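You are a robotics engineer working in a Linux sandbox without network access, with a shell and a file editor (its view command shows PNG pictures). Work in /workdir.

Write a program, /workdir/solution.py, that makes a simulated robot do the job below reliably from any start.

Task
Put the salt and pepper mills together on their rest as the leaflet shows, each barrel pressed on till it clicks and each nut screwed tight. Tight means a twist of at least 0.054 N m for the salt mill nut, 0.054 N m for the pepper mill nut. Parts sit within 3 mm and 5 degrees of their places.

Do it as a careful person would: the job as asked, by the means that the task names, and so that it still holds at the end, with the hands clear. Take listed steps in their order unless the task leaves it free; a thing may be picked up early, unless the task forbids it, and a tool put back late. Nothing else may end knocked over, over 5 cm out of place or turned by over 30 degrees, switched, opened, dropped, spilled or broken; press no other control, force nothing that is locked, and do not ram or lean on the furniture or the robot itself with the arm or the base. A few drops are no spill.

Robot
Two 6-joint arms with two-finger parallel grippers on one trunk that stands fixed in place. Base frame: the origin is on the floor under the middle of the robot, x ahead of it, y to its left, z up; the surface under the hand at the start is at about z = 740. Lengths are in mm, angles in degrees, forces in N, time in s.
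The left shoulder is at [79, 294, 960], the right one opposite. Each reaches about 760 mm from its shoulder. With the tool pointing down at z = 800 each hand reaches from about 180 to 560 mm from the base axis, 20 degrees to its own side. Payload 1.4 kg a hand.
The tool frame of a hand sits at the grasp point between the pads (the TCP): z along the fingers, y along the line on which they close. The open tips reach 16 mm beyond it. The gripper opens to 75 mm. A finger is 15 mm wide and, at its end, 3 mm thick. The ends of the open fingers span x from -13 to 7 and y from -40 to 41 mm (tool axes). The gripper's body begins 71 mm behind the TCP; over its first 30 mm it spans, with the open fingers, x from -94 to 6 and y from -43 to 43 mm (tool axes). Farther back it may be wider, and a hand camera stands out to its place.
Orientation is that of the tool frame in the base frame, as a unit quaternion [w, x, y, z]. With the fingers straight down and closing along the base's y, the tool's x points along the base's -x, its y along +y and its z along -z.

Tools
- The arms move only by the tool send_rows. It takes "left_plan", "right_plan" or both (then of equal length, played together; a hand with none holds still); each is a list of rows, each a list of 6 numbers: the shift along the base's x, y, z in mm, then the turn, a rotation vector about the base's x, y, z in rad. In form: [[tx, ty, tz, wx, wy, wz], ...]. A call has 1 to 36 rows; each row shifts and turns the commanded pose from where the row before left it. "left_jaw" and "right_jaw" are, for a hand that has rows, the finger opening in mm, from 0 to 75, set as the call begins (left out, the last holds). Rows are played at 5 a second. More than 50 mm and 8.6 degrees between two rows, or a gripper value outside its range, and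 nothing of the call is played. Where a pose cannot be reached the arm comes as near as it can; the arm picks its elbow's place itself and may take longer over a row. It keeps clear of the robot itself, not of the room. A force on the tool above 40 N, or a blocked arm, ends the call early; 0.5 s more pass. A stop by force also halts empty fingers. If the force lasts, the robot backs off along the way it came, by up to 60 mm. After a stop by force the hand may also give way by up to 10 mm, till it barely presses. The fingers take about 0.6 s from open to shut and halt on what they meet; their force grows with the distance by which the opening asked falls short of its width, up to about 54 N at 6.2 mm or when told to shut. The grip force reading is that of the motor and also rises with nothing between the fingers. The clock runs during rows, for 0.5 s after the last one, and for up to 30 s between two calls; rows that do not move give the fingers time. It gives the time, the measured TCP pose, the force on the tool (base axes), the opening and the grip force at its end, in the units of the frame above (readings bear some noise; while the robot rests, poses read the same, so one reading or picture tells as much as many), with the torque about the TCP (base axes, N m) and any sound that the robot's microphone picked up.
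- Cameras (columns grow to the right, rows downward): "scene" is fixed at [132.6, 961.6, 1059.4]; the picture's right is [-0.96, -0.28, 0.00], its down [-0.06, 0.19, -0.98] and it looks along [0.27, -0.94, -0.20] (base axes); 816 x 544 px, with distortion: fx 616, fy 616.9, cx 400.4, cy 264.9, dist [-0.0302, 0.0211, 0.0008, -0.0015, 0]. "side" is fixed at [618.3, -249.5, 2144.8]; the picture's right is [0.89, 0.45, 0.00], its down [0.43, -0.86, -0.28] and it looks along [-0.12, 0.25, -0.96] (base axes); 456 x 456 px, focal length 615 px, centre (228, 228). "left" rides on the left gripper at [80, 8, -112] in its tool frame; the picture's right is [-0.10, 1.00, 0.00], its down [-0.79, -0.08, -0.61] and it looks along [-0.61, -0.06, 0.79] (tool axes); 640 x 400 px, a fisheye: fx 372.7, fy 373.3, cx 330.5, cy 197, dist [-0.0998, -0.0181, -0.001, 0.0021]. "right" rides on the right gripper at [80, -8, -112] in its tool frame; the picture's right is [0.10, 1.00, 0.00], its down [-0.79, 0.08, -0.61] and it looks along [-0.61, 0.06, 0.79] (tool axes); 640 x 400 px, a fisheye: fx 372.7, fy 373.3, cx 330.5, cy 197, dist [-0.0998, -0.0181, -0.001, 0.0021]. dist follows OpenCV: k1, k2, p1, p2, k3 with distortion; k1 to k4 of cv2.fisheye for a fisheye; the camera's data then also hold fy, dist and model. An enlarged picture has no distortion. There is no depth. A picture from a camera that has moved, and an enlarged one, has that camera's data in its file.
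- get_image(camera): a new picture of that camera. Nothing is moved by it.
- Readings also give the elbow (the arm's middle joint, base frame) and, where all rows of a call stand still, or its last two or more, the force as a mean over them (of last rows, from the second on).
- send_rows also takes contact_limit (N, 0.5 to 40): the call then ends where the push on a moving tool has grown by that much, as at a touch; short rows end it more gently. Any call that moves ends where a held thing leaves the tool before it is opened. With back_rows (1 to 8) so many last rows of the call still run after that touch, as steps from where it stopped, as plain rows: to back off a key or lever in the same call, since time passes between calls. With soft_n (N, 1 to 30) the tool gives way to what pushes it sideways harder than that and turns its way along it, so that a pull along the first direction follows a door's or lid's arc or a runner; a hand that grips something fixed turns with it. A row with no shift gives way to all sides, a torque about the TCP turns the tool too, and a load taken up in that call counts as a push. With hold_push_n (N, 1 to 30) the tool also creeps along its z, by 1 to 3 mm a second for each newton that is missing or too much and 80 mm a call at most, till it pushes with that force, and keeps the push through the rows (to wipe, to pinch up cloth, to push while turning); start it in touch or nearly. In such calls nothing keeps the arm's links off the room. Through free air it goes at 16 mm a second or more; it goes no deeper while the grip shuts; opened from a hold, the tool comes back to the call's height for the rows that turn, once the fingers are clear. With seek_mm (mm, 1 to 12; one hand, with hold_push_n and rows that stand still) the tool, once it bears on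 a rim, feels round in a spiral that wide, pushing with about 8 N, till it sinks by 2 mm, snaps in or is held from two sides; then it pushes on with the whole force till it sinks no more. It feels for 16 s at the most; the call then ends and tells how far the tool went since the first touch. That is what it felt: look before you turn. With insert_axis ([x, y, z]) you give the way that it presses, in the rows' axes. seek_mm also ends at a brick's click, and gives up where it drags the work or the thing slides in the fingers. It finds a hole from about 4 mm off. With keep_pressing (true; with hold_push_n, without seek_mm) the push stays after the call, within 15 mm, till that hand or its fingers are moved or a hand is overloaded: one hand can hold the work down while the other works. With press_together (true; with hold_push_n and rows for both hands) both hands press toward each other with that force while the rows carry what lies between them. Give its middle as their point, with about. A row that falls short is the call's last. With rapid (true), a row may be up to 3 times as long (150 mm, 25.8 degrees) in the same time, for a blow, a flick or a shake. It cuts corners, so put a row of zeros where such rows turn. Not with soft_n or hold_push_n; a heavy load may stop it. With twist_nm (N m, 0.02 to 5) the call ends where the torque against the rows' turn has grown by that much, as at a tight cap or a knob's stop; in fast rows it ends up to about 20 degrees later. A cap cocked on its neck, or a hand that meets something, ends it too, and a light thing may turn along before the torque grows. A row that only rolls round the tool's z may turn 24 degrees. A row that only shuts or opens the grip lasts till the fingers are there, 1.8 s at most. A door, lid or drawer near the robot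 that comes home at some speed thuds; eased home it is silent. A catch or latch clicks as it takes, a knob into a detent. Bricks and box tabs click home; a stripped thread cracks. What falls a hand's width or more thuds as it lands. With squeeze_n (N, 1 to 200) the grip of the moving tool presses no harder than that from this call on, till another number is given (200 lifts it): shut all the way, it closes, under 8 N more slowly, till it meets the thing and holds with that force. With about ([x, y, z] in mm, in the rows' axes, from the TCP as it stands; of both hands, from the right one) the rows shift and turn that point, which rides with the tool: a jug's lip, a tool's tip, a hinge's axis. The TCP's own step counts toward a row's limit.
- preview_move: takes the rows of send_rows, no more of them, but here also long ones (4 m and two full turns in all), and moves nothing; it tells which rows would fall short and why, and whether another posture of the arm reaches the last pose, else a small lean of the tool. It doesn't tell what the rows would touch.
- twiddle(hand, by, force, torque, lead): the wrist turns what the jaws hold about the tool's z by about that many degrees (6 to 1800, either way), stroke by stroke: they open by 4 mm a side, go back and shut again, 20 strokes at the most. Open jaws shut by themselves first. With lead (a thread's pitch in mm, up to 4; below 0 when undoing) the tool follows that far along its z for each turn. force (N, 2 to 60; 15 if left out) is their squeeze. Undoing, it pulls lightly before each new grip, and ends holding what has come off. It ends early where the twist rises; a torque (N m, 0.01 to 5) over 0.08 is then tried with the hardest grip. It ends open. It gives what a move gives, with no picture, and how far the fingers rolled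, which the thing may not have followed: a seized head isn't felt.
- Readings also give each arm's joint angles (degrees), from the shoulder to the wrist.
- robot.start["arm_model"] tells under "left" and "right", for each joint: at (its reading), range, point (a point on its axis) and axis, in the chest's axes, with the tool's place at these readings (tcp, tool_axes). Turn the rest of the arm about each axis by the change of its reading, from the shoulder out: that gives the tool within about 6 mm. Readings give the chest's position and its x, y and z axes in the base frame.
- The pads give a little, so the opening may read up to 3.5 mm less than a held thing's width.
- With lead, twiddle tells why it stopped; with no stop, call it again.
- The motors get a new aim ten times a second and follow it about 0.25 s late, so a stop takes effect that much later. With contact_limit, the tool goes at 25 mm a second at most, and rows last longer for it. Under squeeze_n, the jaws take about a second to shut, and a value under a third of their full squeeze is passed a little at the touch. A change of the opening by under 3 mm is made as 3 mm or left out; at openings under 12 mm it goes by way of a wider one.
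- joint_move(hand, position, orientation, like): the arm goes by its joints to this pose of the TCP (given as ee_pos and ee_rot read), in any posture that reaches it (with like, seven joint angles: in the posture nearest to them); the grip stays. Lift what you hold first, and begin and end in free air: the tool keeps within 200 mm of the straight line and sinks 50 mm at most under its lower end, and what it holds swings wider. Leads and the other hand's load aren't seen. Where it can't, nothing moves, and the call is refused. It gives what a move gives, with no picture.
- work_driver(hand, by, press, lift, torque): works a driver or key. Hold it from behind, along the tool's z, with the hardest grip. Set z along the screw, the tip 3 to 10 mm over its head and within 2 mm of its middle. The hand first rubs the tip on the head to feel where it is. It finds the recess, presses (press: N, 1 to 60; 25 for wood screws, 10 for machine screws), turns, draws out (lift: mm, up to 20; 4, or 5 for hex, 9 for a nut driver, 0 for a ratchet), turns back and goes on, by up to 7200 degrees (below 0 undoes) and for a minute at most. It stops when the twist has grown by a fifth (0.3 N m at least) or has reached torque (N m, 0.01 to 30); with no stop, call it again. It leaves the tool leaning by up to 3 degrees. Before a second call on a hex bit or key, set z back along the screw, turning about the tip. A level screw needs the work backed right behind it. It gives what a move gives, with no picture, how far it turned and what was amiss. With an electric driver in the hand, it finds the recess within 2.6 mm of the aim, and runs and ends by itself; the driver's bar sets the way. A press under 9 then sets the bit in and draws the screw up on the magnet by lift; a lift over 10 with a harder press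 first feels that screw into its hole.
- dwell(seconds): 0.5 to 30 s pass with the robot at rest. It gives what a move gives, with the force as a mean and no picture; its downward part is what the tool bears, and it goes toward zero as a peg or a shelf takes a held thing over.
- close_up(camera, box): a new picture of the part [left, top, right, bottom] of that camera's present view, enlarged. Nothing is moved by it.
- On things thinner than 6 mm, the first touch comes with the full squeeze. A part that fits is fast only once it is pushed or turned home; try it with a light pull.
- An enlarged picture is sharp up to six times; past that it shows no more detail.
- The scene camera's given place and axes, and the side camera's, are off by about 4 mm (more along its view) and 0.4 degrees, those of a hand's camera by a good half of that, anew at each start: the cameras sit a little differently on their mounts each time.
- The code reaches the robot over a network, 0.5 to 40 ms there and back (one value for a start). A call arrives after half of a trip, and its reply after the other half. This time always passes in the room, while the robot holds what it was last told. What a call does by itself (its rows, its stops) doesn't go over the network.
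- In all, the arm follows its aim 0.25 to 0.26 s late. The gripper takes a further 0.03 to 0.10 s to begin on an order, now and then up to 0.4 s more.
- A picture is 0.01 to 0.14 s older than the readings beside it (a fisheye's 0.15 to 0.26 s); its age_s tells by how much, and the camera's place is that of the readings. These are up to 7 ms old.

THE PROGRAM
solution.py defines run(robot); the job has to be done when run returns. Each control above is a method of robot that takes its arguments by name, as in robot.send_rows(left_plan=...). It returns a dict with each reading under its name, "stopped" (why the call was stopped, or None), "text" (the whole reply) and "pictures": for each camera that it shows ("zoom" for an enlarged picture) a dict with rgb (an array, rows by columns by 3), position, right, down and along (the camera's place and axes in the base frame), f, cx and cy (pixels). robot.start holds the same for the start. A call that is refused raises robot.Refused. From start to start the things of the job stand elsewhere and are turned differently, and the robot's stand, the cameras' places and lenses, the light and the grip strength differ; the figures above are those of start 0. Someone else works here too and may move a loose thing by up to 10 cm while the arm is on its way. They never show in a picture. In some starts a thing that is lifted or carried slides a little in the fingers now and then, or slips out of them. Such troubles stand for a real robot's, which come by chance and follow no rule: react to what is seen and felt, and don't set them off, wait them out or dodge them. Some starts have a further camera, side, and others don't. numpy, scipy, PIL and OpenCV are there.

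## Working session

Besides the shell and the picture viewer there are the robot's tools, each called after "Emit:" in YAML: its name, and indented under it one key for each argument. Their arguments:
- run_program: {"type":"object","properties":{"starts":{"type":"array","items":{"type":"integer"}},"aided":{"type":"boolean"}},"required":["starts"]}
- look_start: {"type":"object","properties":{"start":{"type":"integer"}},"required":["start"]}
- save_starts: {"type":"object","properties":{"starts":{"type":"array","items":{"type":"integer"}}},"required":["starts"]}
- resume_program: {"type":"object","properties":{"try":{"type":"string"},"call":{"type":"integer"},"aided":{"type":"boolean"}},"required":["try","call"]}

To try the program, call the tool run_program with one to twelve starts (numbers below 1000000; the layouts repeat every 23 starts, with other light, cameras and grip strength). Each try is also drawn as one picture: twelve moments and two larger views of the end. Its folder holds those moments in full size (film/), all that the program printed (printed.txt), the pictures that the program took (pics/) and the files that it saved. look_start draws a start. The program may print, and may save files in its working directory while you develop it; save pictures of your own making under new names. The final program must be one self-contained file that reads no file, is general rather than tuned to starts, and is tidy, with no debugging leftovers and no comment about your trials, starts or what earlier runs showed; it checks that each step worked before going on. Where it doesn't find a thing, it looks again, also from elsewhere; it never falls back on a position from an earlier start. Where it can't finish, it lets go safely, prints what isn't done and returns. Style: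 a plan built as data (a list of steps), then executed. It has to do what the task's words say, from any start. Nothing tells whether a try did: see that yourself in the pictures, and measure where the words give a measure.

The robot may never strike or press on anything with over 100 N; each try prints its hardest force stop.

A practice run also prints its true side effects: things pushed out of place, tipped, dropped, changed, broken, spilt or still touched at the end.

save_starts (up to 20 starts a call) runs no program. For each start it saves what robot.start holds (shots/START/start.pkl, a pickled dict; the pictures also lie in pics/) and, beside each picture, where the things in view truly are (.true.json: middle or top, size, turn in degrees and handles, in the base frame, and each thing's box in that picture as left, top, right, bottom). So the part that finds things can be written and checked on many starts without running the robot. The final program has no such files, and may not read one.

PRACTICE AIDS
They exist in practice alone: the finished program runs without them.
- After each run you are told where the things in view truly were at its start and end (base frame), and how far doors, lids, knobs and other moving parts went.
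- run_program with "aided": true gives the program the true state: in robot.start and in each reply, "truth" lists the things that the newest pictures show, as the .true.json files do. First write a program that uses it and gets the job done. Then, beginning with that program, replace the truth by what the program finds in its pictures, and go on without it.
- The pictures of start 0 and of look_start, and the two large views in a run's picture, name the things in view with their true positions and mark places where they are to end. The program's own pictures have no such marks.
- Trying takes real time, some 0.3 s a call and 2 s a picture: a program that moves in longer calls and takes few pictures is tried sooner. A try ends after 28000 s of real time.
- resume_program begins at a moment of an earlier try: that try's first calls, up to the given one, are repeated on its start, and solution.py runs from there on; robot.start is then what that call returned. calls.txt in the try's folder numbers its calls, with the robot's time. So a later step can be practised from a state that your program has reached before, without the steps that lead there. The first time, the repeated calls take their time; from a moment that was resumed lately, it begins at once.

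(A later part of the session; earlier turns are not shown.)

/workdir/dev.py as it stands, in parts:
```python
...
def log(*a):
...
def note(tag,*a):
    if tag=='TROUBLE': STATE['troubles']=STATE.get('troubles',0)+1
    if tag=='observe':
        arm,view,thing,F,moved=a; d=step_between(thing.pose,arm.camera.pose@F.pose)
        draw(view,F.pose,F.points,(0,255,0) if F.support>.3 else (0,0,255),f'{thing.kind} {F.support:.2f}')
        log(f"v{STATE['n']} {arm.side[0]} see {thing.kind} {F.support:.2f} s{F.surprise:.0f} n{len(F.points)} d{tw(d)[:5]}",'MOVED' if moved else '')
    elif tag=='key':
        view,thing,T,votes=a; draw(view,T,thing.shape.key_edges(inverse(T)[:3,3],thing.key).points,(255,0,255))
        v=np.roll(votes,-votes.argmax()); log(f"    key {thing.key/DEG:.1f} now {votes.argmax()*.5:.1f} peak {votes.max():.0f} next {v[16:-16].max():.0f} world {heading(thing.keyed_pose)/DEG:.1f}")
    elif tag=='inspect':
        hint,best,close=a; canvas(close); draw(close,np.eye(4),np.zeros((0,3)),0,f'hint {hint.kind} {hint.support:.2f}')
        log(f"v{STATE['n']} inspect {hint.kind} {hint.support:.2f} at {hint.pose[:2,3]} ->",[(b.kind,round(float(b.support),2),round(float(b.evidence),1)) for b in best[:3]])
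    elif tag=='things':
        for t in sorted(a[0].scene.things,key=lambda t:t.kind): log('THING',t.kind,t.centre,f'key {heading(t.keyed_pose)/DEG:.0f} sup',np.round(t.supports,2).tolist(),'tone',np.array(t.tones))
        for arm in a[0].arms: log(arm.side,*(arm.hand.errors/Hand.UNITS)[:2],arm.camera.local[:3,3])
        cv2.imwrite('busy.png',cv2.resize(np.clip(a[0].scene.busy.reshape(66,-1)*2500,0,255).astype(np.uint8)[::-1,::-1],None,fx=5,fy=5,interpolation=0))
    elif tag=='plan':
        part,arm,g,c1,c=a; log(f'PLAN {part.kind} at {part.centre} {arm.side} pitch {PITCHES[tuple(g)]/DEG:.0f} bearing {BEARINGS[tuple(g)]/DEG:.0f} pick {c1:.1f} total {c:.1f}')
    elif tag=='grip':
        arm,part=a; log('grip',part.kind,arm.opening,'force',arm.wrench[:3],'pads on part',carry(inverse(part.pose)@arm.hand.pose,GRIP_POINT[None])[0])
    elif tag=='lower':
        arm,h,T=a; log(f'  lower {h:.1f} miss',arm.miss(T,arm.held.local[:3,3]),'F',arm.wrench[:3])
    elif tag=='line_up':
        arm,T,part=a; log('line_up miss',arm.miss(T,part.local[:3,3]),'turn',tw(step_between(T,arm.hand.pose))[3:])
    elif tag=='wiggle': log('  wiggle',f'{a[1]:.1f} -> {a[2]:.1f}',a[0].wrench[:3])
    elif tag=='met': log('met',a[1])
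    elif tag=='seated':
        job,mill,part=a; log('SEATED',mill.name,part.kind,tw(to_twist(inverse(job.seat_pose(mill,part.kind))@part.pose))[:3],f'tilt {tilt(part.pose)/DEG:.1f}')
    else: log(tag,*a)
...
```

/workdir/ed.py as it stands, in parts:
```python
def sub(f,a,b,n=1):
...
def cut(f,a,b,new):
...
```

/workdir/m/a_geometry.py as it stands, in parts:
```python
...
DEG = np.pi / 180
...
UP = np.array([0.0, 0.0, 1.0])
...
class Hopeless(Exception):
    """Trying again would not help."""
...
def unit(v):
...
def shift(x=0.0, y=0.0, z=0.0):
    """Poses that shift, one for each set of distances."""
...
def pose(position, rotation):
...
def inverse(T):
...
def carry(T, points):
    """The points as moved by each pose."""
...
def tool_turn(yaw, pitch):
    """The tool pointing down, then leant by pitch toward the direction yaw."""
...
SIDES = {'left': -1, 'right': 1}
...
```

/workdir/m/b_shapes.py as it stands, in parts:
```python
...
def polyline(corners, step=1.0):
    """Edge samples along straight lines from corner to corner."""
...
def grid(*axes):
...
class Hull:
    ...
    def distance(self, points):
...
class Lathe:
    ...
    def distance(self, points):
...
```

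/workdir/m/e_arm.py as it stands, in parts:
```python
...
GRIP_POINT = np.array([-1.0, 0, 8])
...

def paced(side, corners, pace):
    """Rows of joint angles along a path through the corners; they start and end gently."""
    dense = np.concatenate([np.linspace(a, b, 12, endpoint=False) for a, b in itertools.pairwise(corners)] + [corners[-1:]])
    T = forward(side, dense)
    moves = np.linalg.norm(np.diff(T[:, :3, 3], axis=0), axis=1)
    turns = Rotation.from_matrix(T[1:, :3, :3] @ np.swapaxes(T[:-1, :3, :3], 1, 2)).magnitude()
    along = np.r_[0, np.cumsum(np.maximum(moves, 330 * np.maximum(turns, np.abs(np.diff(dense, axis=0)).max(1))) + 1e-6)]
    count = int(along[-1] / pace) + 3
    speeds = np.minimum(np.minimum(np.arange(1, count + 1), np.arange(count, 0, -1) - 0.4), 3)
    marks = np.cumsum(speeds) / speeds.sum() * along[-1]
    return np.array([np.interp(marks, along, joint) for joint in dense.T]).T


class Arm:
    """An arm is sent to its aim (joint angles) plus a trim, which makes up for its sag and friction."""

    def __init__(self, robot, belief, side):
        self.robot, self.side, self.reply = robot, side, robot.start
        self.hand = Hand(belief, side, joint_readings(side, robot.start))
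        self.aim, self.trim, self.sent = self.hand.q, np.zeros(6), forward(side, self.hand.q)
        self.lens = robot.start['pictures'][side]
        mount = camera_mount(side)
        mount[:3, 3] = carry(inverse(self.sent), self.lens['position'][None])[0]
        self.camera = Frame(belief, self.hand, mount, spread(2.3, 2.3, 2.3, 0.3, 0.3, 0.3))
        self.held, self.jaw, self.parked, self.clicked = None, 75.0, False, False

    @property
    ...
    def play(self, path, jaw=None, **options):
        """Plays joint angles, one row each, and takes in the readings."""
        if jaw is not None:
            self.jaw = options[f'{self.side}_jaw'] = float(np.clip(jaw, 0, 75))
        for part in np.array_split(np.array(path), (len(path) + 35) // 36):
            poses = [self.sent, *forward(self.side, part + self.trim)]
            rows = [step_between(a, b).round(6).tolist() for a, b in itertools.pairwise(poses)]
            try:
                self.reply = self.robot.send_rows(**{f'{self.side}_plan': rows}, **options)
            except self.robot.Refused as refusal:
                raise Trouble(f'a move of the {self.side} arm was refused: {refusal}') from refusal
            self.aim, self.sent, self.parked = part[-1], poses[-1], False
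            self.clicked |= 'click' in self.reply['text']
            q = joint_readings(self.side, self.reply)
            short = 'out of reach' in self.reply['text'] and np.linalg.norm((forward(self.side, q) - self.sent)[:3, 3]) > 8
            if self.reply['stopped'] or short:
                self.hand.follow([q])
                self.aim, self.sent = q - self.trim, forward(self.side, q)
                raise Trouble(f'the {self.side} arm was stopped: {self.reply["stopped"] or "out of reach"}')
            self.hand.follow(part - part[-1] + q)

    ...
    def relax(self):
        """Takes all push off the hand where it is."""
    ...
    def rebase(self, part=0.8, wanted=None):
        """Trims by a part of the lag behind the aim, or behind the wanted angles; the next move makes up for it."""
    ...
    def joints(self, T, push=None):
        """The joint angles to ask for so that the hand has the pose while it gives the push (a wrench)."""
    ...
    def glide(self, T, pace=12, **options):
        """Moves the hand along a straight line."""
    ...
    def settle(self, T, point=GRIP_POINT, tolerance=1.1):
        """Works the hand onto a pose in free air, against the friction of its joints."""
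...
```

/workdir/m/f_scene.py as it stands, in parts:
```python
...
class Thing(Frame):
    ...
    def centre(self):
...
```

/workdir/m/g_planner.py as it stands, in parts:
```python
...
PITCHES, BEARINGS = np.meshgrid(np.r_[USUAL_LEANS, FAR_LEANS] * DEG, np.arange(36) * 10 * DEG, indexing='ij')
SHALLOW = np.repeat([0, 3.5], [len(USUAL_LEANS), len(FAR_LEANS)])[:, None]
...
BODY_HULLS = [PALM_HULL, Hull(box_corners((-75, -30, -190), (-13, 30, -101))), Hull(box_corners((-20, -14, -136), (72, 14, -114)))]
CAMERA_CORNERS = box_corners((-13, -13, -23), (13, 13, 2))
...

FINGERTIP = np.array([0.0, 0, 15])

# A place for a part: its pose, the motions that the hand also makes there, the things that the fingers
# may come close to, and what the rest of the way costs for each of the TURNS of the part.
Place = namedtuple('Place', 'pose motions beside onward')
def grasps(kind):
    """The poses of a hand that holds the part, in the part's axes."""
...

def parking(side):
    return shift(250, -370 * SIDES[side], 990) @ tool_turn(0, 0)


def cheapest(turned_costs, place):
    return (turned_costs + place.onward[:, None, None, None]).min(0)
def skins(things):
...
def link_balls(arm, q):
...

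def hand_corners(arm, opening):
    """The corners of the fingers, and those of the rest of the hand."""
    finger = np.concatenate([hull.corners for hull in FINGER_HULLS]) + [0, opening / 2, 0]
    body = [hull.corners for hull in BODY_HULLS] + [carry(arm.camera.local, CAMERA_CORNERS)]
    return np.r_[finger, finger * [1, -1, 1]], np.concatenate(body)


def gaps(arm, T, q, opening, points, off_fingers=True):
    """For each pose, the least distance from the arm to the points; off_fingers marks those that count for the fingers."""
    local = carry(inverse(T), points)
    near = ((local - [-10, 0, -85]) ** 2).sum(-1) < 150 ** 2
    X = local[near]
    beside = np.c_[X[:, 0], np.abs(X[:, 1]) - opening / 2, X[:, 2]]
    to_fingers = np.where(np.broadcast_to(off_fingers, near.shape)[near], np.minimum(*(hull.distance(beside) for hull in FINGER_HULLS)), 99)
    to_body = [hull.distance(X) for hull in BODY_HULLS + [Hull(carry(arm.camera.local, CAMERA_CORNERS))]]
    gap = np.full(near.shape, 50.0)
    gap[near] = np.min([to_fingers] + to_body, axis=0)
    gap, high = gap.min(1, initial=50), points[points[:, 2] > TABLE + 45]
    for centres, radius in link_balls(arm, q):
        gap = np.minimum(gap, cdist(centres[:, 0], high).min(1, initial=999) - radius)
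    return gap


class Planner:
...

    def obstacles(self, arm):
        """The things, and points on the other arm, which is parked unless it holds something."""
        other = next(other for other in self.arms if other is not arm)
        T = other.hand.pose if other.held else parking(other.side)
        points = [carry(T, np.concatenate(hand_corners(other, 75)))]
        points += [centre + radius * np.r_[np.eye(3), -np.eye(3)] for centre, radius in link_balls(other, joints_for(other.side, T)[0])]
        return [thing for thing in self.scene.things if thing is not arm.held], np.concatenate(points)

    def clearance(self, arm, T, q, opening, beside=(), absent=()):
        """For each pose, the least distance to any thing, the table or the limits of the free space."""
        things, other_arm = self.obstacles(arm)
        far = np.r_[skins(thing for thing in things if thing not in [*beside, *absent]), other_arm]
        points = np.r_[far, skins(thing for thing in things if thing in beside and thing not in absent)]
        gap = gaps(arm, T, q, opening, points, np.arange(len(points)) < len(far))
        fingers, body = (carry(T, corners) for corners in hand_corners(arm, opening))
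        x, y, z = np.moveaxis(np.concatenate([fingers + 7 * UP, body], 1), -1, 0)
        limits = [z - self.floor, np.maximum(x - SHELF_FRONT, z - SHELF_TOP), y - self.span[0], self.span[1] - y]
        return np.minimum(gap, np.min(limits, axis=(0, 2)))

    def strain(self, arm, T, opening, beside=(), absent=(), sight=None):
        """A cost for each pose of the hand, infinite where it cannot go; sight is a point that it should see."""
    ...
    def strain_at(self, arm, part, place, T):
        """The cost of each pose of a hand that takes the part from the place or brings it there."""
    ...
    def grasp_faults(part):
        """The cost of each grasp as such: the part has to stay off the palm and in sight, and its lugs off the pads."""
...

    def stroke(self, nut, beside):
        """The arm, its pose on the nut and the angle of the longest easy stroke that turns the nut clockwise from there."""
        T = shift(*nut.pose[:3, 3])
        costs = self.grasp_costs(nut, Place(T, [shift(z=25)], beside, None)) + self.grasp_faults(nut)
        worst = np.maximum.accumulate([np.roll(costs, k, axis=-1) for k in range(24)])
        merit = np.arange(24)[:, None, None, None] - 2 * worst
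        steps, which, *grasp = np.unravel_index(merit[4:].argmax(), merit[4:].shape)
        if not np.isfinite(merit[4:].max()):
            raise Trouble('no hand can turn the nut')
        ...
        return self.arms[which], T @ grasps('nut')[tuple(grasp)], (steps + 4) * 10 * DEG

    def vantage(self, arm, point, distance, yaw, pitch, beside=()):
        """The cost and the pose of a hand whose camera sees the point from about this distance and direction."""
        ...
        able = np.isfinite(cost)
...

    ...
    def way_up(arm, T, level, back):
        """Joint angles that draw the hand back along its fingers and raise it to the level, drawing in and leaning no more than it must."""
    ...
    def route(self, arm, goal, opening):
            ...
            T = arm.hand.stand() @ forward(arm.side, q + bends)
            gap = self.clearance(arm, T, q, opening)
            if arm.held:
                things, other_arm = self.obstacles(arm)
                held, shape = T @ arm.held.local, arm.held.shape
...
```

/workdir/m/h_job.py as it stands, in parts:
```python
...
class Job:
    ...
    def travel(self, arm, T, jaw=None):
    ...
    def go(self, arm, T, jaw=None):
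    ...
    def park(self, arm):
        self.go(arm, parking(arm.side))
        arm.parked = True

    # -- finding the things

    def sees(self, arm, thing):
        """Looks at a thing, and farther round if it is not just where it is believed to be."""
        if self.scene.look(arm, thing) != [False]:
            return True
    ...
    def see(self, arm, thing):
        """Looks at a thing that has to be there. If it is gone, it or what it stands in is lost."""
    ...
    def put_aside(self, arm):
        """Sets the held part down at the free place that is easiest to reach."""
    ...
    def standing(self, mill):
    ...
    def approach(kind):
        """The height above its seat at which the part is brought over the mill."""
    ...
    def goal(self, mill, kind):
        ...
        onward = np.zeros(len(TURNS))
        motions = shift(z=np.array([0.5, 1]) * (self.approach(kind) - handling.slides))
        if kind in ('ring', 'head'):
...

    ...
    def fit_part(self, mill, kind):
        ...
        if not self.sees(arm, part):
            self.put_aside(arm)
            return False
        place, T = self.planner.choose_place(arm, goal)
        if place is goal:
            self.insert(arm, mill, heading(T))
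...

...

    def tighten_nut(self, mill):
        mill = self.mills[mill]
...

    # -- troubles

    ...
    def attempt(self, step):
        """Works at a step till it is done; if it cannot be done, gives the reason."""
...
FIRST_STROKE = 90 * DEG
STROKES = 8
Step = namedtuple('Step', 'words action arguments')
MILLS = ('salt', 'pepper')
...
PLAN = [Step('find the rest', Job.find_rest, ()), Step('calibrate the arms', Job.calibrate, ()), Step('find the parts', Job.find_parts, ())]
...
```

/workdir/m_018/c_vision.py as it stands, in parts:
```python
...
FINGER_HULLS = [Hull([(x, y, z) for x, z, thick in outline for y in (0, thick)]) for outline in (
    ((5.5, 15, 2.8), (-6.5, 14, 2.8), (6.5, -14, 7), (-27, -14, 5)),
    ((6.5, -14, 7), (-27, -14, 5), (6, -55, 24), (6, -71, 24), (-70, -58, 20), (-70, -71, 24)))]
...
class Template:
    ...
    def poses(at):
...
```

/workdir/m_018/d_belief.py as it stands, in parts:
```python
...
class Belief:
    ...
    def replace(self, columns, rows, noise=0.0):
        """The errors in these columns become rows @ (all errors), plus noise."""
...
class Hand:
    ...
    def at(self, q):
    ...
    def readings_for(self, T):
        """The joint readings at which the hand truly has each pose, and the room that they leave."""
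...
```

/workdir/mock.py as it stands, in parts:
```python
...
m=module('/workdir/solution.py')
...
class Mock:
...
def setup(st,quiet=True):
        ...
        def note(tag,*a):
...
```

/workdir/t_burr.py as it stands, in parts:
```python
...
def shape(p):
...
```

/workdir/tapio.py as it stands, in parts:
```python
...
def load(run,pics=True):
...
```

```bash
cd /workdir; cat m/d_belief.py; cat mock.py; cat mk.sh
```

```text
from c_vision import *


# ---------------------------------------------------------------- what is believed about arms and things

def spread(x, y, z, roll_deg, pitch_deg, yaw_deg):
    """The covariance of a twist with these standard deviations."""
    return np.diag(np.square([x, y, z, roll_deg * DEG, pitch_deg * DEG, yaw_deg * DEG]))


def turned(T, covariance):
    """A twist's covariance, taken from the frame T to the frame that T is given in."""
    return adjoint(T) @ covariance @ adjoint(T).T


class Belief:
    """A Kalman filter over the errors of the arms, the cameras and the things' poses."""

    def __init__(self):
        self.covariance = np.zeros((0, 0))
        self.members = []

    def enrol(self, member, covariance):
        first = len(self.covariance)
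        self.covariance = block_diag(self.covariance, covariance)
        self.members.append(member)
        return slice(first, len(self.covariance))

    def rows(self, columns):
        return np.eye(len(self.covariance))[columns]

    def replace(self, columns, rows, noise=0.0):
        """The errors in these columns become rows @ (all errors), plus noise."""
        self.covariance[columns] = rows @ self.covariance
        self.covariance[:, columns] = self.covariance @ rows.T
        self.covariance[columns, columns] += noise

    def update(self, H, information, pull):
        """Takes in a measurement of H @ (all errors), given in information form."""
        PH = self.covariance @ H.T
        gain = PH @ np.linalg.inv(np.eye(len(H)) + information @ H @ PH)
        P = self.covariance - gain @ information @ PH.T
        self.covariance = (P + P.T) / 2
        change = gain @ pull
        for member in self.members:
            member.correct(change[member.columns])


class Frame:
    """A pose on a parent frame (None is the room), known up to a small twist in its own axes."""

    def __init__(self, belief, parent, local, covariance):
        self.belief, self.parent, self.local = belief, parent, local
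        self.columns = belief.enrol(self, covariance)

    @property
    def pose(self):
        return self.parent.pose @ self.local if self.parent else self.local

    def sensitivity(self):
        """The twist of this frame that each of the filter's errors causes."""
        own = self.belief.rows(self.columns)
        return own + adjoint(inverse(self.local)) @ self.parent.sensitivity() if self.parent else own

    def seen_from(self, other):
        """The pose in the other frame, and its sensitivity."""
        if other is None:
            return self.pose, self.sensitivity()
        T = inverse(other.pose) @ self.pose
        return T, self.sensitivity() - adjoint(inverse(T)) @ other.sensitivity()

    def correct(self, twist):
        self.local = self.local @ from_twist(twist)

    def reset(self, parent, local, covariance):
        self.parent, self.local = parent, local
        self.belief.replace(self.columns, 0 * self.belief.rows(self.columns), covariance)

    def hang_on(self, parent):
        self.local, rows = self.seen_from(parent)
        self.parent = parent
        self.belief.replace(self.columns, rows)

    def loosen(self, covariance):
        self.belief.covariance[self.columns, self.columns] += covariance

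    def confine(self, other, point, axis, value, deviation):
        """Takes in that a point of this frame has the given coordinate in the other frame."""
        T, rows = self.seen_from(other)
        along = T[axis, :3]
        miss = value - along @ point - T[axis, 3]
        self.belief.update(np.r_[along, np.cross(point, along)][None] @ rows, np.eye(1) / deviation ** 2, [miss / deviation ** 2])


class Hand:
    """Where a hand truly is, given its joint readings.

    The errors are a twist of the arm's stand and, for each joint, an offset, a flex for each N m of load,
    a play, and a drift that takes up the remainder and changes as the arm moves.
    """
    parent = None
    USUAL = np.array([[0, 0, -3, 0, -0.4, 0], [0] * 6, [0, 0.03, 0.05, 0.45, 1, 0.5], [0.13, 0, 0, 0, 0, 0], [0] * 6])
    UNSURE = np.array([[9, 6, 4, 0.5, 0.5, 0.6], [0.3, 0.5, 0.5, 1.7, 1.7, 2.5], [0.01, 0.04, 0.05, 0.3, 0.4, 0.5],
                       [0.05, 0.02, 0.02, 0.03, 0.05, 0.05], [0.07, 0.04, 0.05, 0.12, 0.12, 0.15]])
    UNITS = np.where(np.arange(30).reshape(5, 6) < 3, 1, DEG)

    def __init__(self, belief, side, q):
        self.belief, self.side, self.q = belief, side, q
        self.errors, self.slack = self.USUAL * self.UNITS, np.zeros(6)
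        self.columns = belief.enrol(self, np.diag((self.UNSURE * self.UNITS).ravel() ** 2))
        self.pose = self.at(q)

    def correct(self, change):
        self.errors = self.errors + change.reshape(5, 6)
        self.pose = self.at(self.q)

    def stand(self):
        pivot = shift(*shoulder(self.side))
        return pivot @ from_twist(self.errors[0]) @ inverse(pivot)

    def causes(self, q):
        return np.array([np.ones(6), gravity_torques(self.side, q), -self.slack, np.ones(6)])

    def bend(self, q):
        return (self.errors[1:] * self.causes(q)).sum(0)

    def at(self, q):
        return self.stand() @ forward(self.side, q + self.bend(q))

    def readings_for(self, T):
        """The joint readings at which the hand truly has each pose, and the room that they leave."""
        true, room = joints_for(self.side, inverse(self.stand()) @ T)
        q = true - self.bend(true if true.ndim == 1 else self.q)
        return q, np.minimum(room, np.minimum(q - JOINT_LOW, JOINT_HIGH - q).min(-1))

    def sensitivity(self):
        twists = joint_twists(self.side, self.q + self.bend(self.q))
        blocks = [adjoint(shift(*shoulder(self.side)))] + [twists * cause for cause in self.causes(self.q)]
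        return adjoint(inverse(self.pose) @ self.stand()) @ np.hstack(blocks) @ self.belief.rows(self.columns)

    def follow(self, path):
        """Takes in that the joints went along this path."""
        start = self.q
        for q in path:
            self.slack, self.q = np.clip(self.slack + (q - self.q) / (0.13 * DEG), -1, 1), q
        kept = np.exp(-0.01 - np.linalg.norm(self.q - start) / (25 * DEG))
        self.errors[4] *= kept
        drift = slice(self.columns.stop - 6, self.columns.stop)
        self.belief.replace(drift, kept * self.belief.rows(drift), (1 - kept ** 2) * np.diag((self.UNSURE[4] * DEG) ** 2))
        self.pose = self.at(self.q)


def camera_mount(side):
    m = SIDES[side]
    return shift(79.5, -7.9 * m, -112.5) @ spin(2, -0.1 * m) @ spin(1, -37.7 * DEG) @ spin(2, np.pi / 2)


def joint_readings(side, reply):
    """The joint angles, sharpened by the pose that is read beside them."""
    q = np.delete(reply[f'{side}_joint angles'], 2) * DEG
    rotation = Rotation.from_quat(np.roll(reply[f'{side}_ee_rot'], -1)).as_matrix()
    miss = step_between(forward(side, q), pose(reply[f'{side}_ee_pos'], rotation))
    weights = np.repeat([1 / 0.12, 1 / 0.0008], 3)
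    system = np.r_[jacobian(side, q) * weights[:, None], np.eye(6) / 0.0006]
    return q + np.linalg.lstsq(system, np.r_[miss * weights, np.zeros(6)], rcond=None)[0]


def step_between(A, B):
    """The shift and the turn from A to B, in base axes."""
    return np.r_[B[:3, 3] - A[:3, 3], Rotation.from_matrix(B[:3, :3] @ A[:3, :3].T).as_rotvec()]


def model_error(T, points):
    """How far a fit to these edge samples can be off because the shape is not exact."""
    centre = points.mean(0)
    size = max(4.0, np.sqrt(((points - centre) ** 2).sum(1).mean()))
    depth = (inverse(T)[:3, 3] - centre) * 0.08 / size
    return turned(shift(*centre), block_diag(0.1 ** 2 * np.eye(3) + np.outer(depth, depth), (0.15 / size) ** 2 * np.eye(3)))
# kinematic dry run of the plan on the true layouts: no pictures, no contacts
import sys,os,pickle,time,numpy as np
from replay import module
from lay import things
m=module('/workdir/solution.py')
from scipy.spatial.transform import Rotation
class Mock:
    class Refused(Exception): pass
    def __init__(s,st):
        s.start=pickle.load(open(f'/workdir/shots/{st}/start.pkl','rb')); s.r=dict(s.start,stopped=None,text='click',pictures={}); s.rows=0; s.calls=0
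        s.T={side:m.forward(side,m.joint_readings(side,s.start)) for side in m.SIDES}; s.width=20
    def send_rows(s,**kw):
        s.calls+=1
        for side in m.SIDES:
            if f'{side}_plan' not in kw: continue
            k=3 if kw.get('rapid') else 1
            for row in kw[f'{side}_plan']:
                s.rows+=1
                if np.linalg.norm(row[:3])>50*k or np.linalg.norm(row[3:])>.15*k: raise s.Refused(str(row))
                s.T[side]=m.pose(s.T[side][:3,3]+row[:3],Rotation.from_rotvec(row[3:]).as_matrix()@s.T[side][:3,:3])
            T=s.T[side]; q,room=m.joints_for(side,T)
            s.r=dict(s.r); s.r[f'{side}_joint angles']=np.insert(np.degrees(q),2,0); s.r[f'{side}_ee_pos']=T[:3,3]; s.r[f'{side}_ee_rot']=np.roll(Rotation.from_matrix(T[:3,:3]).as_quat(),1)
            if f'{side}_jaw' in kw: s.r[f'{side}_opening']=kw[f'{side}_jaw'] or s.width
        return s.r
def setup(st,quiet=True):
    robot=Mock(st); job=m.Job(robot); sc=job.scene; T=things(st); rng=np.random.default_rng(st)
    sc.look=lambda arm,*t,**k:[True]*len(t)
    for t in T:
        kind=t['name'].split()[-1]
        if kind not in m.SHAPES: continue
        c=t['centre']; P=m.shift(c[0],c[1],740)@m.spin(2,np.radians(t['yaw']))@m.SHAPES[kind].restings[kind=='barrel']
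        if kind=='shaft': P=m.shift(c[0],c[1],753)
        x=sc.add(kind,None,P,m.lying(P,1,1),m.lying(P,8,6)); x.tones=[float('salt' in t['name'])]
    a,b=[x.pose[:3,3] for x in sc.of_kind('shaft')]
    h=sc.add('holder',None,m.shift(*((a+b)/2-[0,0,13]))@m.spin(2,np.arctan2(*(a-b)[1::-1])),m.spread(1,1,1,1,1,1),m.spread(1,1,1,1,1,1))
    for x in sc.of_kind('shaft'): x.hang_on(h)
    for kind in m.PARTS:
        while len(sc.of_kind(kind))<2:
            p=np.r_[rng.uniform(300,650),rng.uniform(-350,350),740]
            if np.linalg.norm(m.skins(sc.things)[:,:2]-p[:2],axis=1).min()>50:
                x=sc.add(kind,None,m.shift(*p)@m.SHAPES[kind].restings[kind=='barrel'],m.spread(1,1,1,1,1,1),m.spread(1,1,1,1,1,1)); x.tones=[0.5]
    sc.busy[:]=0; job.planner.take_stock()
    g=m.Job.grip
    def grip(arm,part): robot.width=m.PARTS[part.kind].width-1; g(job,arm,part)
    job.grip=grip
    return robot,job
if __name__=='__main__':
    for st in map(int,sys.argv[1].split(',')):
        robot,job=setup(st); out=[]; t0=time.time()
        def note(tag,*a):
            if tag=='plan': out.append(f'{a[0].kind[:3]}:{a[1].side[0]}{m.PITCHES[tuple(a[2])]/m.DEG:.0f}/{a[4]:.0f}')
            if tag=='place' and not a[1]: out.append('STOP')
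            if tag=='stroke': out.append(f'[{a[0][0]}{a[1]:.0f} {a[3]}]')
            if tag=='TROUBLE':
                out.append(f'<<{a[0]}>>')
                if len(sys.argv)>2: import traceback; traceback.print_exc()
        m.note=note
        for step in m.PLAN[3:]:
            r=job.attempt(step)
            if r: out.append('FAIL '+step.words); break
        print(st,f'{time.time()-t0:.0f}s {robot.calls}c',' '.join(out),flush=True)
#!/bin/bash
(OMP_NUM_THREADS=1 python3 mock.py ${1:-0,1,2,3,4,5,6,7,8,9,10,11} > /tmp/a.txt 2>&1 &  OMP_NUM_THREADS=1 python3 mock.py ${2:-12,13,14,15,16,17,18,19,20,21,22} > /tmp/b.txt 2>&1; wait); cat /tmp/a.txt /tmp/b.txt | python3 -c "
import sys,re
for l in sys.stdin:
    l=re.sub(r' \w+:[lr]-?\d+/[0-6](?!\d)(?! STOP)','',l.rstrip()); l=re.sub(r'(<<[^>]*>>)(.*?\1)+',r'\1*',l); print(l[:330])"
```

```bash
cd /workdir; cat ed.py; sed -n 1,75p m/c_vision.py; python3 - <<'E'
import pickle,glob
f=open(sorted(glob.glob('runs/020*/tap.pkl'))[0],'rb')
for i in range(6):
    n,k,r=pickle.load(f)
    if n=='send_rows': print(r['text']); print(list(r)); break
E
cat lay.py; cat shots/10/pics/*scene.true.json | head -c 700
```

```text
def sub(f,a,b,n=1):
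    f='/workdir/'+f; s=open(f).read(); assert s.count(a)==n,(f,a,s.count(a)); open(f,'w').write(s.replace(a,b))
def cut(f,a,b,new):
    "replace from the start of a up to the start of b"
    f='/workdir/'+f; s=open(f).read(); assert s.count(a)==1,(f,a,s.count(a)); i=s.index(a); j=s.index(b,i+1) if b else len(s); open(f,'w').write(s[:i]+new+s[j:])
from b_shapes import *


# ---------------------------------------------------------------- pictures and model fitting

FINGER_HULLS = [Hull([(x, y, z) for x, z, thick in outline for y in (0, thick)]) for outline in (
    ((5.5, 15, 2.8), (-6.5, 14, 2.8), (6.5, -14, 7), (-27, -14, 5)),
    ((6.5, -14, 7), (-27, -14, 5), (6, -55, 24), (6, -71, 24), (-70, -58, 20), (-70, -71, 24)))]
PALM_HULL = Hull(box_corners((-94, -45, -101), (6, 45, -70)))
Fit = namedtuple('Fit', 'pose support points surprise information pull')


def hand_hides(eye, points, opening, grow):
    """Which points the hand hides from the eye, all in tool axes."""
    hidden = PALM_HULL.hides(eye, points, grow)
    for mirror, hull in itertools.product(([1, 1, 1], [1, -1, 1]), FINGER_HULLS):
        hidden |= hull.hides(eye * mirror - [0, opening / 2, 0], points * mirror - [0, opening / 2, 0], grow)
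    return hidden


def thinned(edges, count):
    return pick_edges(edges, np.linspace(0, len(edges.points) - 1, count).astype(int))


def sample(image, pixels):
    flat = pixels.reshape(-1, 2).astype(np.float32)
    grid = np.resize(flat, (len(flat) // 1024 + 1, 1024, 2))
    values = cv2.remap(image, grid, None, cv2.INTER_LINEAR, borderMode=cv2.BORDER_REPLICATE)
    return values.reshape(-1, image.shape[2])[:len(flat)].reshape(pixels.shape[:-1] + (-1,))


class View:
    """An enlarged picture, with its edges as a field of doubled angles at several scales."""

    def __init__(self, picture):
        self.rgb = picture['rgb']
        self.f, self.centre = picture['f'], np.array([picture['cx'], picture['cy']]) - 0.5
        self.size = np.array(self.rgb.shape[1::-1])
        self.image = cv2.GaussianBlur((self.rgb.astype(np.float32) / 255 + 0.01) ** 0.7, (0, 0), 0.8)
        gx, gy = (cv2.Sobel(self.image, -1, *order, scale=1 / 8) for order in ((1, 0), (0, 1)))
        doubled = np.dstack([(gx * gx - gy * gy).sum(2), 2 * (gx * gy).sum(2)])
        power = np.hypot(doubled[..., 0], doubled[..., 1])
        self.floor = max(0.009, 3.5 * np.sqrt(np.percentile(power[::4, ::4], 35)))
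        self.contrast = np.sqrt(power)
        crest = cv2.Canny((gx * 8000).astype(np.int16), (gy * 8000).astype(np.int16), 16, 16, L2gradient=True) > 0
        self.fields = {'crest': doubled * (crest / (power + self.floor ** 2))[..., None].astype(np.float32)}

    def field(self, level):
        if level not in self.fields:
            pooled = cv2.resize(self.fields['crest'], None, fx=0.5 ** level, fy=0.5 ** level, interpolation=cv2.INTER_AREA)
            pooled = cv2.GaussianBlur(pooled, (0, 0), 0.9) * np.float32(2.4 * 2 ** level)
            self.fields[level] = pooled / np.maximum(np.hypot(pooled[..., :1], pooled[..., 1:]), 1)
        return self.fields[level]

    def project(self, points):
        return points[..., :2] / np.maximum(points[..., 2:], 1) * self.f + self.centre

    def rays(self, pixels):
        return np.concatenate([(pixels - self.centre) / self.f, np.ones(pixels.shape[:-1] + (1,))], -1)

    def holds(self, pixels, margin=4):
        return ((pixels > margin) & (pixels < self.size - 1 - margin)).all(-1)

    def agreement(self, edges, level):
        """How well the picture bears out each edge sample (camera axes), from 0 to 1, and its pixel."""
        P, T = edges
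        pixels = self.project(P)
        tx, ty = T[..., 0] * P[..., 2] - P[..., 0] * T[..., 2], T[..., 1] * P[..., 2] - P[..., 1] * T[..., 2]
        seen = sample(self.field(level), (pixels + 0.5) * 0.5 ** level - 0.5)
        along = np.maximum((seen[..., 0] * (ty * ty - tx * tx) - seen[..., 1] * 2 * tx * ty) / (tx * tx + ty * ty + 1e-9), 0)
        return along ** 2 / (np.hypot(seen[..., 0], seen[..., 1]) + 1e-3), pixels

    def relief(self, edges):
        """How much a short piece round each edge sample stands out, from 0 to 1, and its stroke in the picture."""
        piece = self.project(edges.points[..., None, :] + edges.tangents[..., None, :] * np.linspace(-0.9, 0.9, 4)[:, None])
clock: 473.7
left_ee_pos: [251.3, 363.8, 995.2]
left_ee_rot: [-0.031, 0.004, 0.999, -0.016]
left_force: [0.3, -0.3, -0.4]
left_mean force: [0.03, -0.11, 0.07]
left_moment: [0.05, 0.01, -0.01]
left_opening: 74.9
left_grip_force: 0.1
left_joint angles: [-15.7, -2.6, 0.0, 104.5, 82.1, 89.2, -16.2]
left_elbow: [68.0, 302.0, 1223.9]
right_ee_pos: [365.3, 215.3, 834.6]
right_ee_rot: [0.403, -0.371, 0.816, 0.186]
right_force: [0.6, 0.7, -0.1]
right_mean force: [0.02, 0.3, 0.43]
right_moment: [0.02, 0.05, 0.01]
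right_opening: 61.7
right_grip_force: 0.1
right_joint angles: [61.5, 47.8, 0.0, 84.8, -4.7, 99.7, 7.8]
right_elbow: [162.9, -111.0, 1137.0]
right joints allow a turn about the tool's z of: [110.0, -120.0]
chest position: [-0.2, -0.1, 960.0]
chest axes: [[1.0, 0.0, 0.0], [0.0, 1.0, 0.0], [0.0, 0.0, 1.0]]
['stopped', 'text', 'clock', 'left_ee_pos', 'left_ee_rot', 'left_force', 'left_mean force', 'left_moment', 'left_opening', 'left_grip_force', 'left_joint angles', 'left_elbow', 'right_ee_pos', 'right_ee_rot', 'right_force', 'right_mean force', 'right_moment', 'right_opening', 'right_grip_force', 'right_joint angles', 'right_elbow', "right joints allow a turn about the tool's z of", 'chest position', 'chest axes', 'pictures']
import json,numpy as np,sys,pickle
sys.path.insert(0,'src')
from k0 import *
def things(st):
    out={}
    for cam in ('side','scene','left','right'):
        try: tr=json.load(open(f'shots/{st}/pics/000_{cam}.true.json'))['things']
        except Exception as e: continue
        for t in tr: out[(t['name'],round(t['centre'][0]),round(t['centre'][1]))]=t
    return list(out.values())
if __name__=='__main__':
  for st in range(23):
    T=things(st); s=''
    for t in sorted(T,key=lambda t:t['name'].split()[-1]):
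        c=t['centre']; n=t['name'].split(); nm=(n[0][0] if n[0] in('salt','pepper') else '')+n[-1][:3]
        s+=f" {nm}({c[0]:.0f},{c[1]:.0f}"+(f",{t['yaw']:.0f}" if n[-1] in('rest','barrel') else '')+')'
    print(st,len(T),s)
{"time_s": 0.0, "things": [{"name": "mill rest", "centre": [337.0, -176.0, 750.0], "size": [200.0, 104.0, 20.0], "yaw": 26.0, "tilt": 0, "foot_top_z": [740.0, 760.0], "box": [293, 240, 420, 299]}, {"name": "salt mill foot", "centre": [463.0, -462.0, 754.0], "size": [53.0, 53.0, 28.0], "yaw": -66.0, "tilt": 0, "foot_top_z": [740.0, 768.0], "box": [226, 363, 271, 404]}, {"name": "salt mill shaft", "centre": [560.0, -413.0, 828.0], "size": [23.0, 23.0, 150.0], "yaw": -117.0, "tilt": 0, "foot_top_z": [753.0, 903.0], "box": [312, 305, 332, 407]}, {"name": "salt burr ring", "centre": [518.0, 41.0, 751.0], "size": [43.0, 33.0, 22.0], "yaw": 118.0, "tilt": 0, "foot_top_z": [740.0, 762.0], "box": [51
```

```bash
cd /workdir; cp -r m m_020; python3 - <<'E'
from ed import *
# other arm as a denser obstacle, at its station
sub('m/g_planner.py','''def parking(side):
    return shift(250, -370 * SIDES[side], 990) @ tool_turn(0, 0)


''','')
sub('m/e_arm.py','''def paced(''','''def parking(side):
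    return shift(250, -370 * SIDES[side], 990) @ tool_turn(0, 0)


def paced(''')
sub('m/e_arm.py','''        self.held, self.jaw, self.parked, self.clicked = None, 75.0, False, False
''','''        self.held, self.jaw, self.clicked = None, 75.0, False
        self.station, self.stationed = parking(side), False
''')
sub('m/e_arm.py','''            self.aim, self.sent, self.parked = part[-1], poses[-1], False
''','''            self.aim, self.sent, self.station, self.stationed = part[-1], poses[-1], parking(self.side), False
''')
sub('m/e_arm.py','''    """An arm is sent to its aim (joint angles) plus a trim, which makes up for its sag and friction."""''','''    """An arm is sent to its aim (joint angles) plus a trim, which makes up for its sag and friction.

    Its station is the pose in which it waits while the other arm works.
    """''')
cut('m/g_planner.py','def hand_corners(','def gaps(','''def hand_corners(arm, opening):
    """The corners of the fingers, and those of the rest of the hand."""
    finger = np.concatenate([hull.corners for hull in FINGER_HULLS]) + [0, opening / 2, 0]
    body = [hull.corners for hull in BODY_HULLS] + [carry(arm.camera.local, CAMERA_CORNERS)]
    return np.r_[finger, finger * [1, -1, 1]], np.concatenate(body)


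def wires(hulls, step):
    """Points on the lines between the corners of each hull, one for each cell of this size."""
    lines = [polyline(ends, step / 3).points for corners in hulls for ends in itertools.combinations(corners, 2)]
    points = np.concatenate([*hulls, *lines])
    return points[np.unique(np.round(points / step), axis=0, return_index=True)[1]]


FINGER_WIRES = wires([hull.corners * [1, sign, 1] + [0, 30 * sign, 0] for hull in FINGER_HULLS for sign in (1, -1)], 14)
BODY_WIRES = wires([hull.corners for hull in BODY_HULLS], 20)
BALL = unit(np.delete(grid(*[[-1, 0, 1]] * 3), 13, axis=0))


''')
cut('m/g_planner.py','    def obstacles(self, arm):','        far = np.r_[skins','''    def obstacles(self, arm, now=False):
        """The things, and points on the other arm: where it is now, or else where it will be."""
        other = next(other for other in self.arms if other is not arm)
        T = other.hand.pose if now or other.held else other.station
        points = [carry(T, np.r_[FINGER_WIRES, BODY_WIRES, carry(other.camera.local, CAMERA_CORNERS)])]
        points += [centre + radius * BALL for centre, radius in link_balls(other, other.hand.readings_for(T)[0])]
        return [thing for thing in self.scene.things if thing is not arm.held], np.concatenate(points)

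    def clearance(self, arm, T, q, opening, beside=(), absent=(), now=False):
        """For each pose, the least distance to any thing, the table or the limits of the free space."""
        things, other_arm = self.obstacles(arm, now)
''')
sub('m/g_planner.py','''            gap = self.clearance(arm, T, q, opening)
            if arm.held:
                things, other_arm = self.obstacles(arm)''','''            gap = self.clearance(arm, T, q, opening, now=True)
            if arm.held:
                things, other_arm = self.obstacles(arm, now=True)''')
cut('m/g_planner.py','    def stroke(self, nut, beside):','    def vantage(','''    def stroke(self, arm, nut, beside):
        """The merit, the first pose and the angle of the longest easy stroke in which the arm turns the nut clockwise."""
        place = Place(shift(*nut.pose[:3, 3]), [shift(z=25)], beside, None)
        usable = np.isfinite(self.grasp_faults(nut)[:, 0]) & (np.abs(PITCHES[:, 0] - 15 * DEG) < 40 * DEG) & (SHALLOW[:, 0] == 0)
        T = place.pose @ grasps('nut')[usable]
        costs = self.strain_at(arm, nut, place, T.reshape(-1, 4, 4)).reshape(T.shape[:2]) + self.grasp_faults(nut)[usable]
        steps = np.arange(24)
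        merits = (steps[:, None, None] - 2 * np.maximum.accumulate([np.roll(costs, k, axis=-1) for k in steps]))[4:]
        count, *grasp = np.unravel_index(merits.argmax(), merits.shape)
        return merits.max(), T[tuple(grasp)], (count + 4) * 10 * DEG

    def side_grips(self, arm, head, beside):
        """The easiest poses, with their costs, in which the arm holds the head from the side."""
        yaws, pitches = np.meshgrid(BEARINGS[0, ::2], np.arange(60, 103, 6) * DEG, indexing='ij')
        T = shift(*head.pose[:3, 3] + SIDE_GRIP * UP) @ tool_turn(yaws, pitches) @ shift(*-GRIP_POINT)
        costs = np.maximum(*(self.strain(arm, T.reshape(-1, 4, 4) @ shift(z=-back), 75, beside) for back in (0, BACK_OFF)))
        costs = costs.reshape(yaws.shape) + ((pitches - 92 * DEG) / (18 * DEG)) ** 2
        options = [(costs[k].min(), T[k, costs[k].argmin()]) for k in np.argsort(costs.min(1))[:5]]
        return [option for option in options if np.isfinite(option[0])]

    def two_hands(self, head, nut, beside):
        """The arm that holds the head, with its pose, and the arm that turns the nut, with its first pose and its stroke."""
        options = []
        for holder, turner in (self.arms, self.arms[::-1]):
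            for cost, holder.station in self.side_grips(holder, head, beside):
                merit, T, angle = self.stroke(turner, nut, beside)
                options.append((merit - 2 * cost, holder, holder.station, turner, T, angle))
            holder.station = parking(holder.side)
        merit, *choice = max(options, key=lambda option: option[0], default=[-np.inf])
        if not np.isfinite(merit):
            raise Hopeless('the hands cannot hold the head and turn the nut together')
        note('stroke', choice, merit)
        return choice

''')
sub('m/g_planner.py','FINGERTIP = np.array([0.0, 0, 15])\n','FINGERTIP = np.array([0.0, 0, 15])\nSIDE_GRIP, BACK_OFF = 12, 55\n')
s=open('m/h_job.py').read().replace('.parked','.stationed'); open('m/h_job.py','w').write(s)
sub('m/h_job.py','''        motions = shift(z=np.array([0.5, 1]) * (self.approach(kind) - handling.slides))''','''        motions = shift(z=np.array([0.5, 1]) * (self.approach(kind) + 10 - handling.slides))''')
sub('m/h_job.py','''        self.go(arm, parking(arm.side))
        arm.stationed = True
''','''        self.go(arm, parking(arm.side))
        arm.stationed = True

    def park_both(self):
        for arm in sorted(self.arms, key=lambda arm: -arm.hand.pose[2, 3]):
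            if not arm.stationed:
                self.park(arm)
''')
cut('m/h_job.py','    def tighten_nut(','    # -- troubles','''    def reach_round(self, arm, head, T):
        """Puts the open fingers round the head from the side."""
        on_head = shift(*-head.pose[:3, 3]) @ T
        self.travel(arm, T @ shift(z=-BACK_OFF), 75)
        for back in (22, 0):
            self.see(arm, head)
            T = shift(*head.pose[:3, 3]) @ on_head @ shift(z=-back)
            arm.glide(T, 6)
            arm.rebase()
        arm.settle(T, tolerance=0.8)

    def tighten_nut(self, mill):
        mill = self.mills[mill]
        head, nut = mill.parts['head'], mill.parts['nut']
        self.park_both()
        holder, hold, arm, T, angle = self.planner.two_hands(head, nut, self.standing(mill))
        on_nut = shift(*-nut.pose[:3, 3]) @ T
        self.reach_round(holder, head, hold)
        holder.station, holder.stationed = holder.hand.pose, True
        self.travel(arm, shift(z=25) @ T, 40)
        self.see(arm, nut)
        arm.glide(shift(*nut.pose[:3, 3]) @ on_nut, 6)
        experiment(self, mill, holder, arm, on_nut, angle)
        arm.glide(shift(z=25) @ arm.hand.pose)
        self.park(arm)
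        holder.hold(4, jaw=75)
        holder.glide(holder.hand.pose @ shift(z=-BACK_OFF))
        return True

''')
sub('m/h_job.py','''            if not arm.stationed:
                arm.relax()''','''            if not arm.stationed or not arm.jaw:
                arm.relax()''')
sub('m/h_job.py','''                self.put_aside(arm)
            if not arm.stationed:
                self.park(arm)
        return True''','''                self.put_aside(arm)
        self.park_both()
        return True''')
sub('m/h_job.py','STROKES = 8\n','')
sub('mock.py',"if tag=='stroke': out.append(f'[{a[0][0]}{a[1]:.0f} {a[3]}]')","if tag=='stroke': c=a[0]; out.append(f'[hold {c[0].side[0]}{np.degrees(np.arccos(-c[1][2,2])):.0f} turn {np.degrees(np.arccos(-c[3][2,2])):.0f} {c[4]/m.DEG:.0f} m{a[1]:.0f}]')")
sub('mock.py',"        m.note=note\n","        m.note=note; m.experiment=lambda *a:None\n")
sub('dev.py',"    elif tag=='met':","    elif tag=='stroke': c=a[0]; log(f'STROKE hold {c[0].side} pitch {np.degrees(np.arccos(-c[1][2,2])):.0f} turn pitch {np.degrees(np.arccos(-c[3][2,2])):.0f} angle {c[4]/DEG:.0f} merit {a[1]:.0f}')\n    elif tag=='met':")
E
python3 build.py x2.py 30; time ./mk.sh
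```

```text
2270 lines
0 23s 445c rin:l54/7 rin:r50/17 [hold r84 turn 6 220 m9] [hold r78 turn 18 200 m13]
1 23s 460c bar:l126/9 STOP nut:r54/10 [hold r90 turn 30 70 m4] [hold l84 turn 30 40 m2]
2 34s 480c bar:l108/9 STOP bar:r120/9 STOP nut:r51/7 [hold r90 turn 12 80 m3] [hold r90 turn 36 130 m8]
3 29s 460c rin:r54/9 bar:l114/9 STOP [hold l84 turn 12 210 m16] [hold l84 turn 24 130 m9]
4 19s 446c [hold l90 turn 36 130 m8] [hold l90 turn 12 110 m8]
5 28s 461c bar:r144/11 STOP [hold r90 turn 12 140 m10] [hold r84 turn 24 120 m8]
6 29s 462c bar:r120/9 STOP [hold r84 turn 18 90 m6] [hold l84 turn 24 80 m6]
7 25s 462c rin:l-30/13 STOP [hold r84 turn 24 90 m5] [hold l84 turn 18 80 m6]
8 27s 462c bar:l120/8 STOP [hold r84 turn 18 90 m7] [hold r84 turn 30 100 m6]
9 24s 456c rin:l51/9 bar:l108/9 STOP bar:l57/9 [hold r90 turn 18 120 m10] [hold r84 turn 42 60 m-0]
10 21s 445c rin:l51/8 [hold l84 turn 12 200 m16] [hold l90 turn 12 210 m17]
11 31s 456c bar:r-42/9 STOP [hold r90 turn 36 120 m8] [hold r90 turn 24 90 m6]
12 47s 515c rin:l18/9 STOP rin:r51/15 STOP bar:l114/9 STOP bar:r114/9 STOP [hold r84 turn 6 220 m13] [hold r90 turn 36 130 m8]
13 17s 444c rin:l-30/9 [hold l90 turn 30 120 m8] [hold l90 turn 24 90 m7]
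14 12s 130c <<no free path is found for the left arm>>* FAIL fit the pepper mill's ring
15 19s 444c rin:l54/8 [hold r90 turn 6 230 m15] [hold r90 turn 36 140 m10]
16 17s 441c [hold l90 turn 24 130 m10] [hold l90 turn 12 100 m5]
17 26s 461c rin:l54/7 bar:l108/9 STOP [hold r84 turn 18 80 m6] [hold r90 turn 36 90 m4]
18 22s 444c rin:r51/7 [hold l78 turn 18 210 m14] [hold l84 turn 24 150 m10]
19 25s 459c bar:r126/17 STOP [hold r90 turn 30 80 m6] [hold r90 turn 30 80 m7]
20 21s 445c rin:r54/11 bar:l78/9 [hold l84 turn 30 100 m6] [hold l84 turn 6 220 m13]
21 19s 441c [hold r84 turn 18 80 m6] [hold r90 turn 36 90 m4]
22 21s 443c rin:l54/21 [hold r90 turn 30 130 m9] [hold r84 turn 12 210 m15]
real	5m14.847s
user	9m0.686s
sys	0m12.644s
```

```bash
cd /workdir; cat > t_r.py <<'E'
from mock import *
robot,job=setup(14); m.experiment=lambda *a:None
def note(tag,*a):
    if tag=='plan': print(a[0].kind,a[0].centre.round(),a[1].side,m.PITCHES[tuple(a[2])]/m.DEG,m.BEARINGS[tuple(a[2])]/m.DEG,a[3],a[4])
    if tag=='TROUBLE':
        import traceback; traceback.print_exc(); raise SystemExit
m.note=note
old=m.Planner.route
def route(self,arm,goal,opening):
    try: return old(self,arm,goal,opening)
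    except m.Trouble:
        np.set_printoptions(precision=0,suppress=True,linewidth=200)
        print(arm.hand.pose[:3,3],goal[:3,3],arm.held and arm.held.kind)
        for level, back in ((0, 0), (890, 0), (1000, 0), (1055, 0), (945, 30), (1055, 30)):
            corners = [*self.way_up(arm, arm.hand.pose, level, back), *self.way_up(arm, goal, level, back)[::-1], arm.joints(goal)]
            q = np.r_[[arm.hand.q], m.paced(arm.side, np.array([arm.hand.q, *corners]), 14)]
            T=np.array([arm.hand.at(x) for x in q]); gap=self.clearance(arm,T,q,opening,now=True); k=gap.argmin()
            things,_=self.obstacles(arm); held=T@arm.held.local
            g2=arm.held.shape.distance(m.carry(m.inverse(held),m.skins(things))).min(1); j=g2.argmin()
            print(level,back,len(q),k,gap[k],T[k,:3,3],'held',j,g2[j],T[j,:3,3])
        raise
m.Planner.route=route
for step in m.PLAN[3:9]: job.attempt(step)
E
OMP_NUM_THREADS=1 python3 t_r.py 2>&1 | tail -40; python3 lay.py | sed -n 15p
```

```text
foot [ 380. -117.  754.] left 18.0 160.0 0.041490543504116316 0.08973220814009275
foot [348. 251. 754.] left 18.0 140.0 0.1202224552706728 0.25182029493762925
shaft [ 596. -125.  828.] right 24.0 20.0 0.11733083784512911 0.13123582009158763
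shaft [617. -64. 828.] right 36.0 20.0 0.4464848703876867 0.6564186877743139
ring [575. 196. 751.] left 54.0 210.0 3.0317636553341236 5.996648651748308
ring [ 346. -289.  751.] left 54.0 150.0 3.1915488881744203 5.732400242773419
[378.  57. 814.] [ 340. -286.  804.] None
Traceback (most recent call last):
  File "/workdir/t_r.py", line 10, in route
    try: return old(self,arm,goal,opening)
                ~~~^^^^^^^^^^^^^^^^^^^^^^^
  File "/workdir/solution.py", line 1611, in route
    raise Trouble(f'no free path is found for the {arm.side} arm')
sol.Trouble: no free path is found for the left arm

During handling of the above exception, another exception occurred:

Traceback (most recent call last):
  File "/workdir/t_r.py", line 23, in <module>
    for step in m.PLAN[3:9]: job.attempt(step)
                             ~~~~~~~~~~~^^^^^^
  File "/workdir/solution.py", line 2137, in attempt
    if step.action(self, *step.arguments):
       ~~~~~~~~~~~^^^^^^^^^^^^^^^^^^^^^^^
  File "/workdir/solution.py", line 2026, in fit_part
    if not self.take(arm, part, grasp):
           ~~~~~~~~~^^^^^^^^^^^^^^^^^^
  File "/workdir/solution.py", line 1788, in take
    self.travel(arm, shift(z=HOVER) @ planned, PARTS[part.kind].width + 16)
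    ~~~~~~~~~~~^^^^^^^^^^^^^^^^^^^^^^^^^^^^^^^^^^^^^^^^^^^^^^^^^^^^^^^^^^^^
  File "/workdir/solution.py", line 1652, in travel
    self.go(arm, T, jaw)
    ~~~~~~~^^^^^^^^^^^^^
  File "/workdir/solution.py", line 1655, in go
    arm.move(self.planner.route(arm, T, max(arm.opening, jaw or 0)), jaw=jaw)
             ~~~~~~~~~~~~~~~~~~^^^^^^^^^^^^^^^^^^^^^^^^^^^^^^^^^^^^
  File "/workdir/t_r.py", line 18, in route
    things,_=self.obstacles(arm); held=T@arm.held.local
                                         ^^^^^^^^^^^^^^
AttributeError: 'NoneType' object has no attribute 'local'
14 16  sbar(601,308,104) pbar(450,-276,1) col(505,-133) col(419,385) sfoo(380,-117) pfoo(348,251) shea(475,217) phea(627,96) snut(549,-393) res(431,34,-16) srin(575,196) prin(346,-289) ssha(596,-125) psha(617,-64) sle(577,29) sle(489,-215)
```

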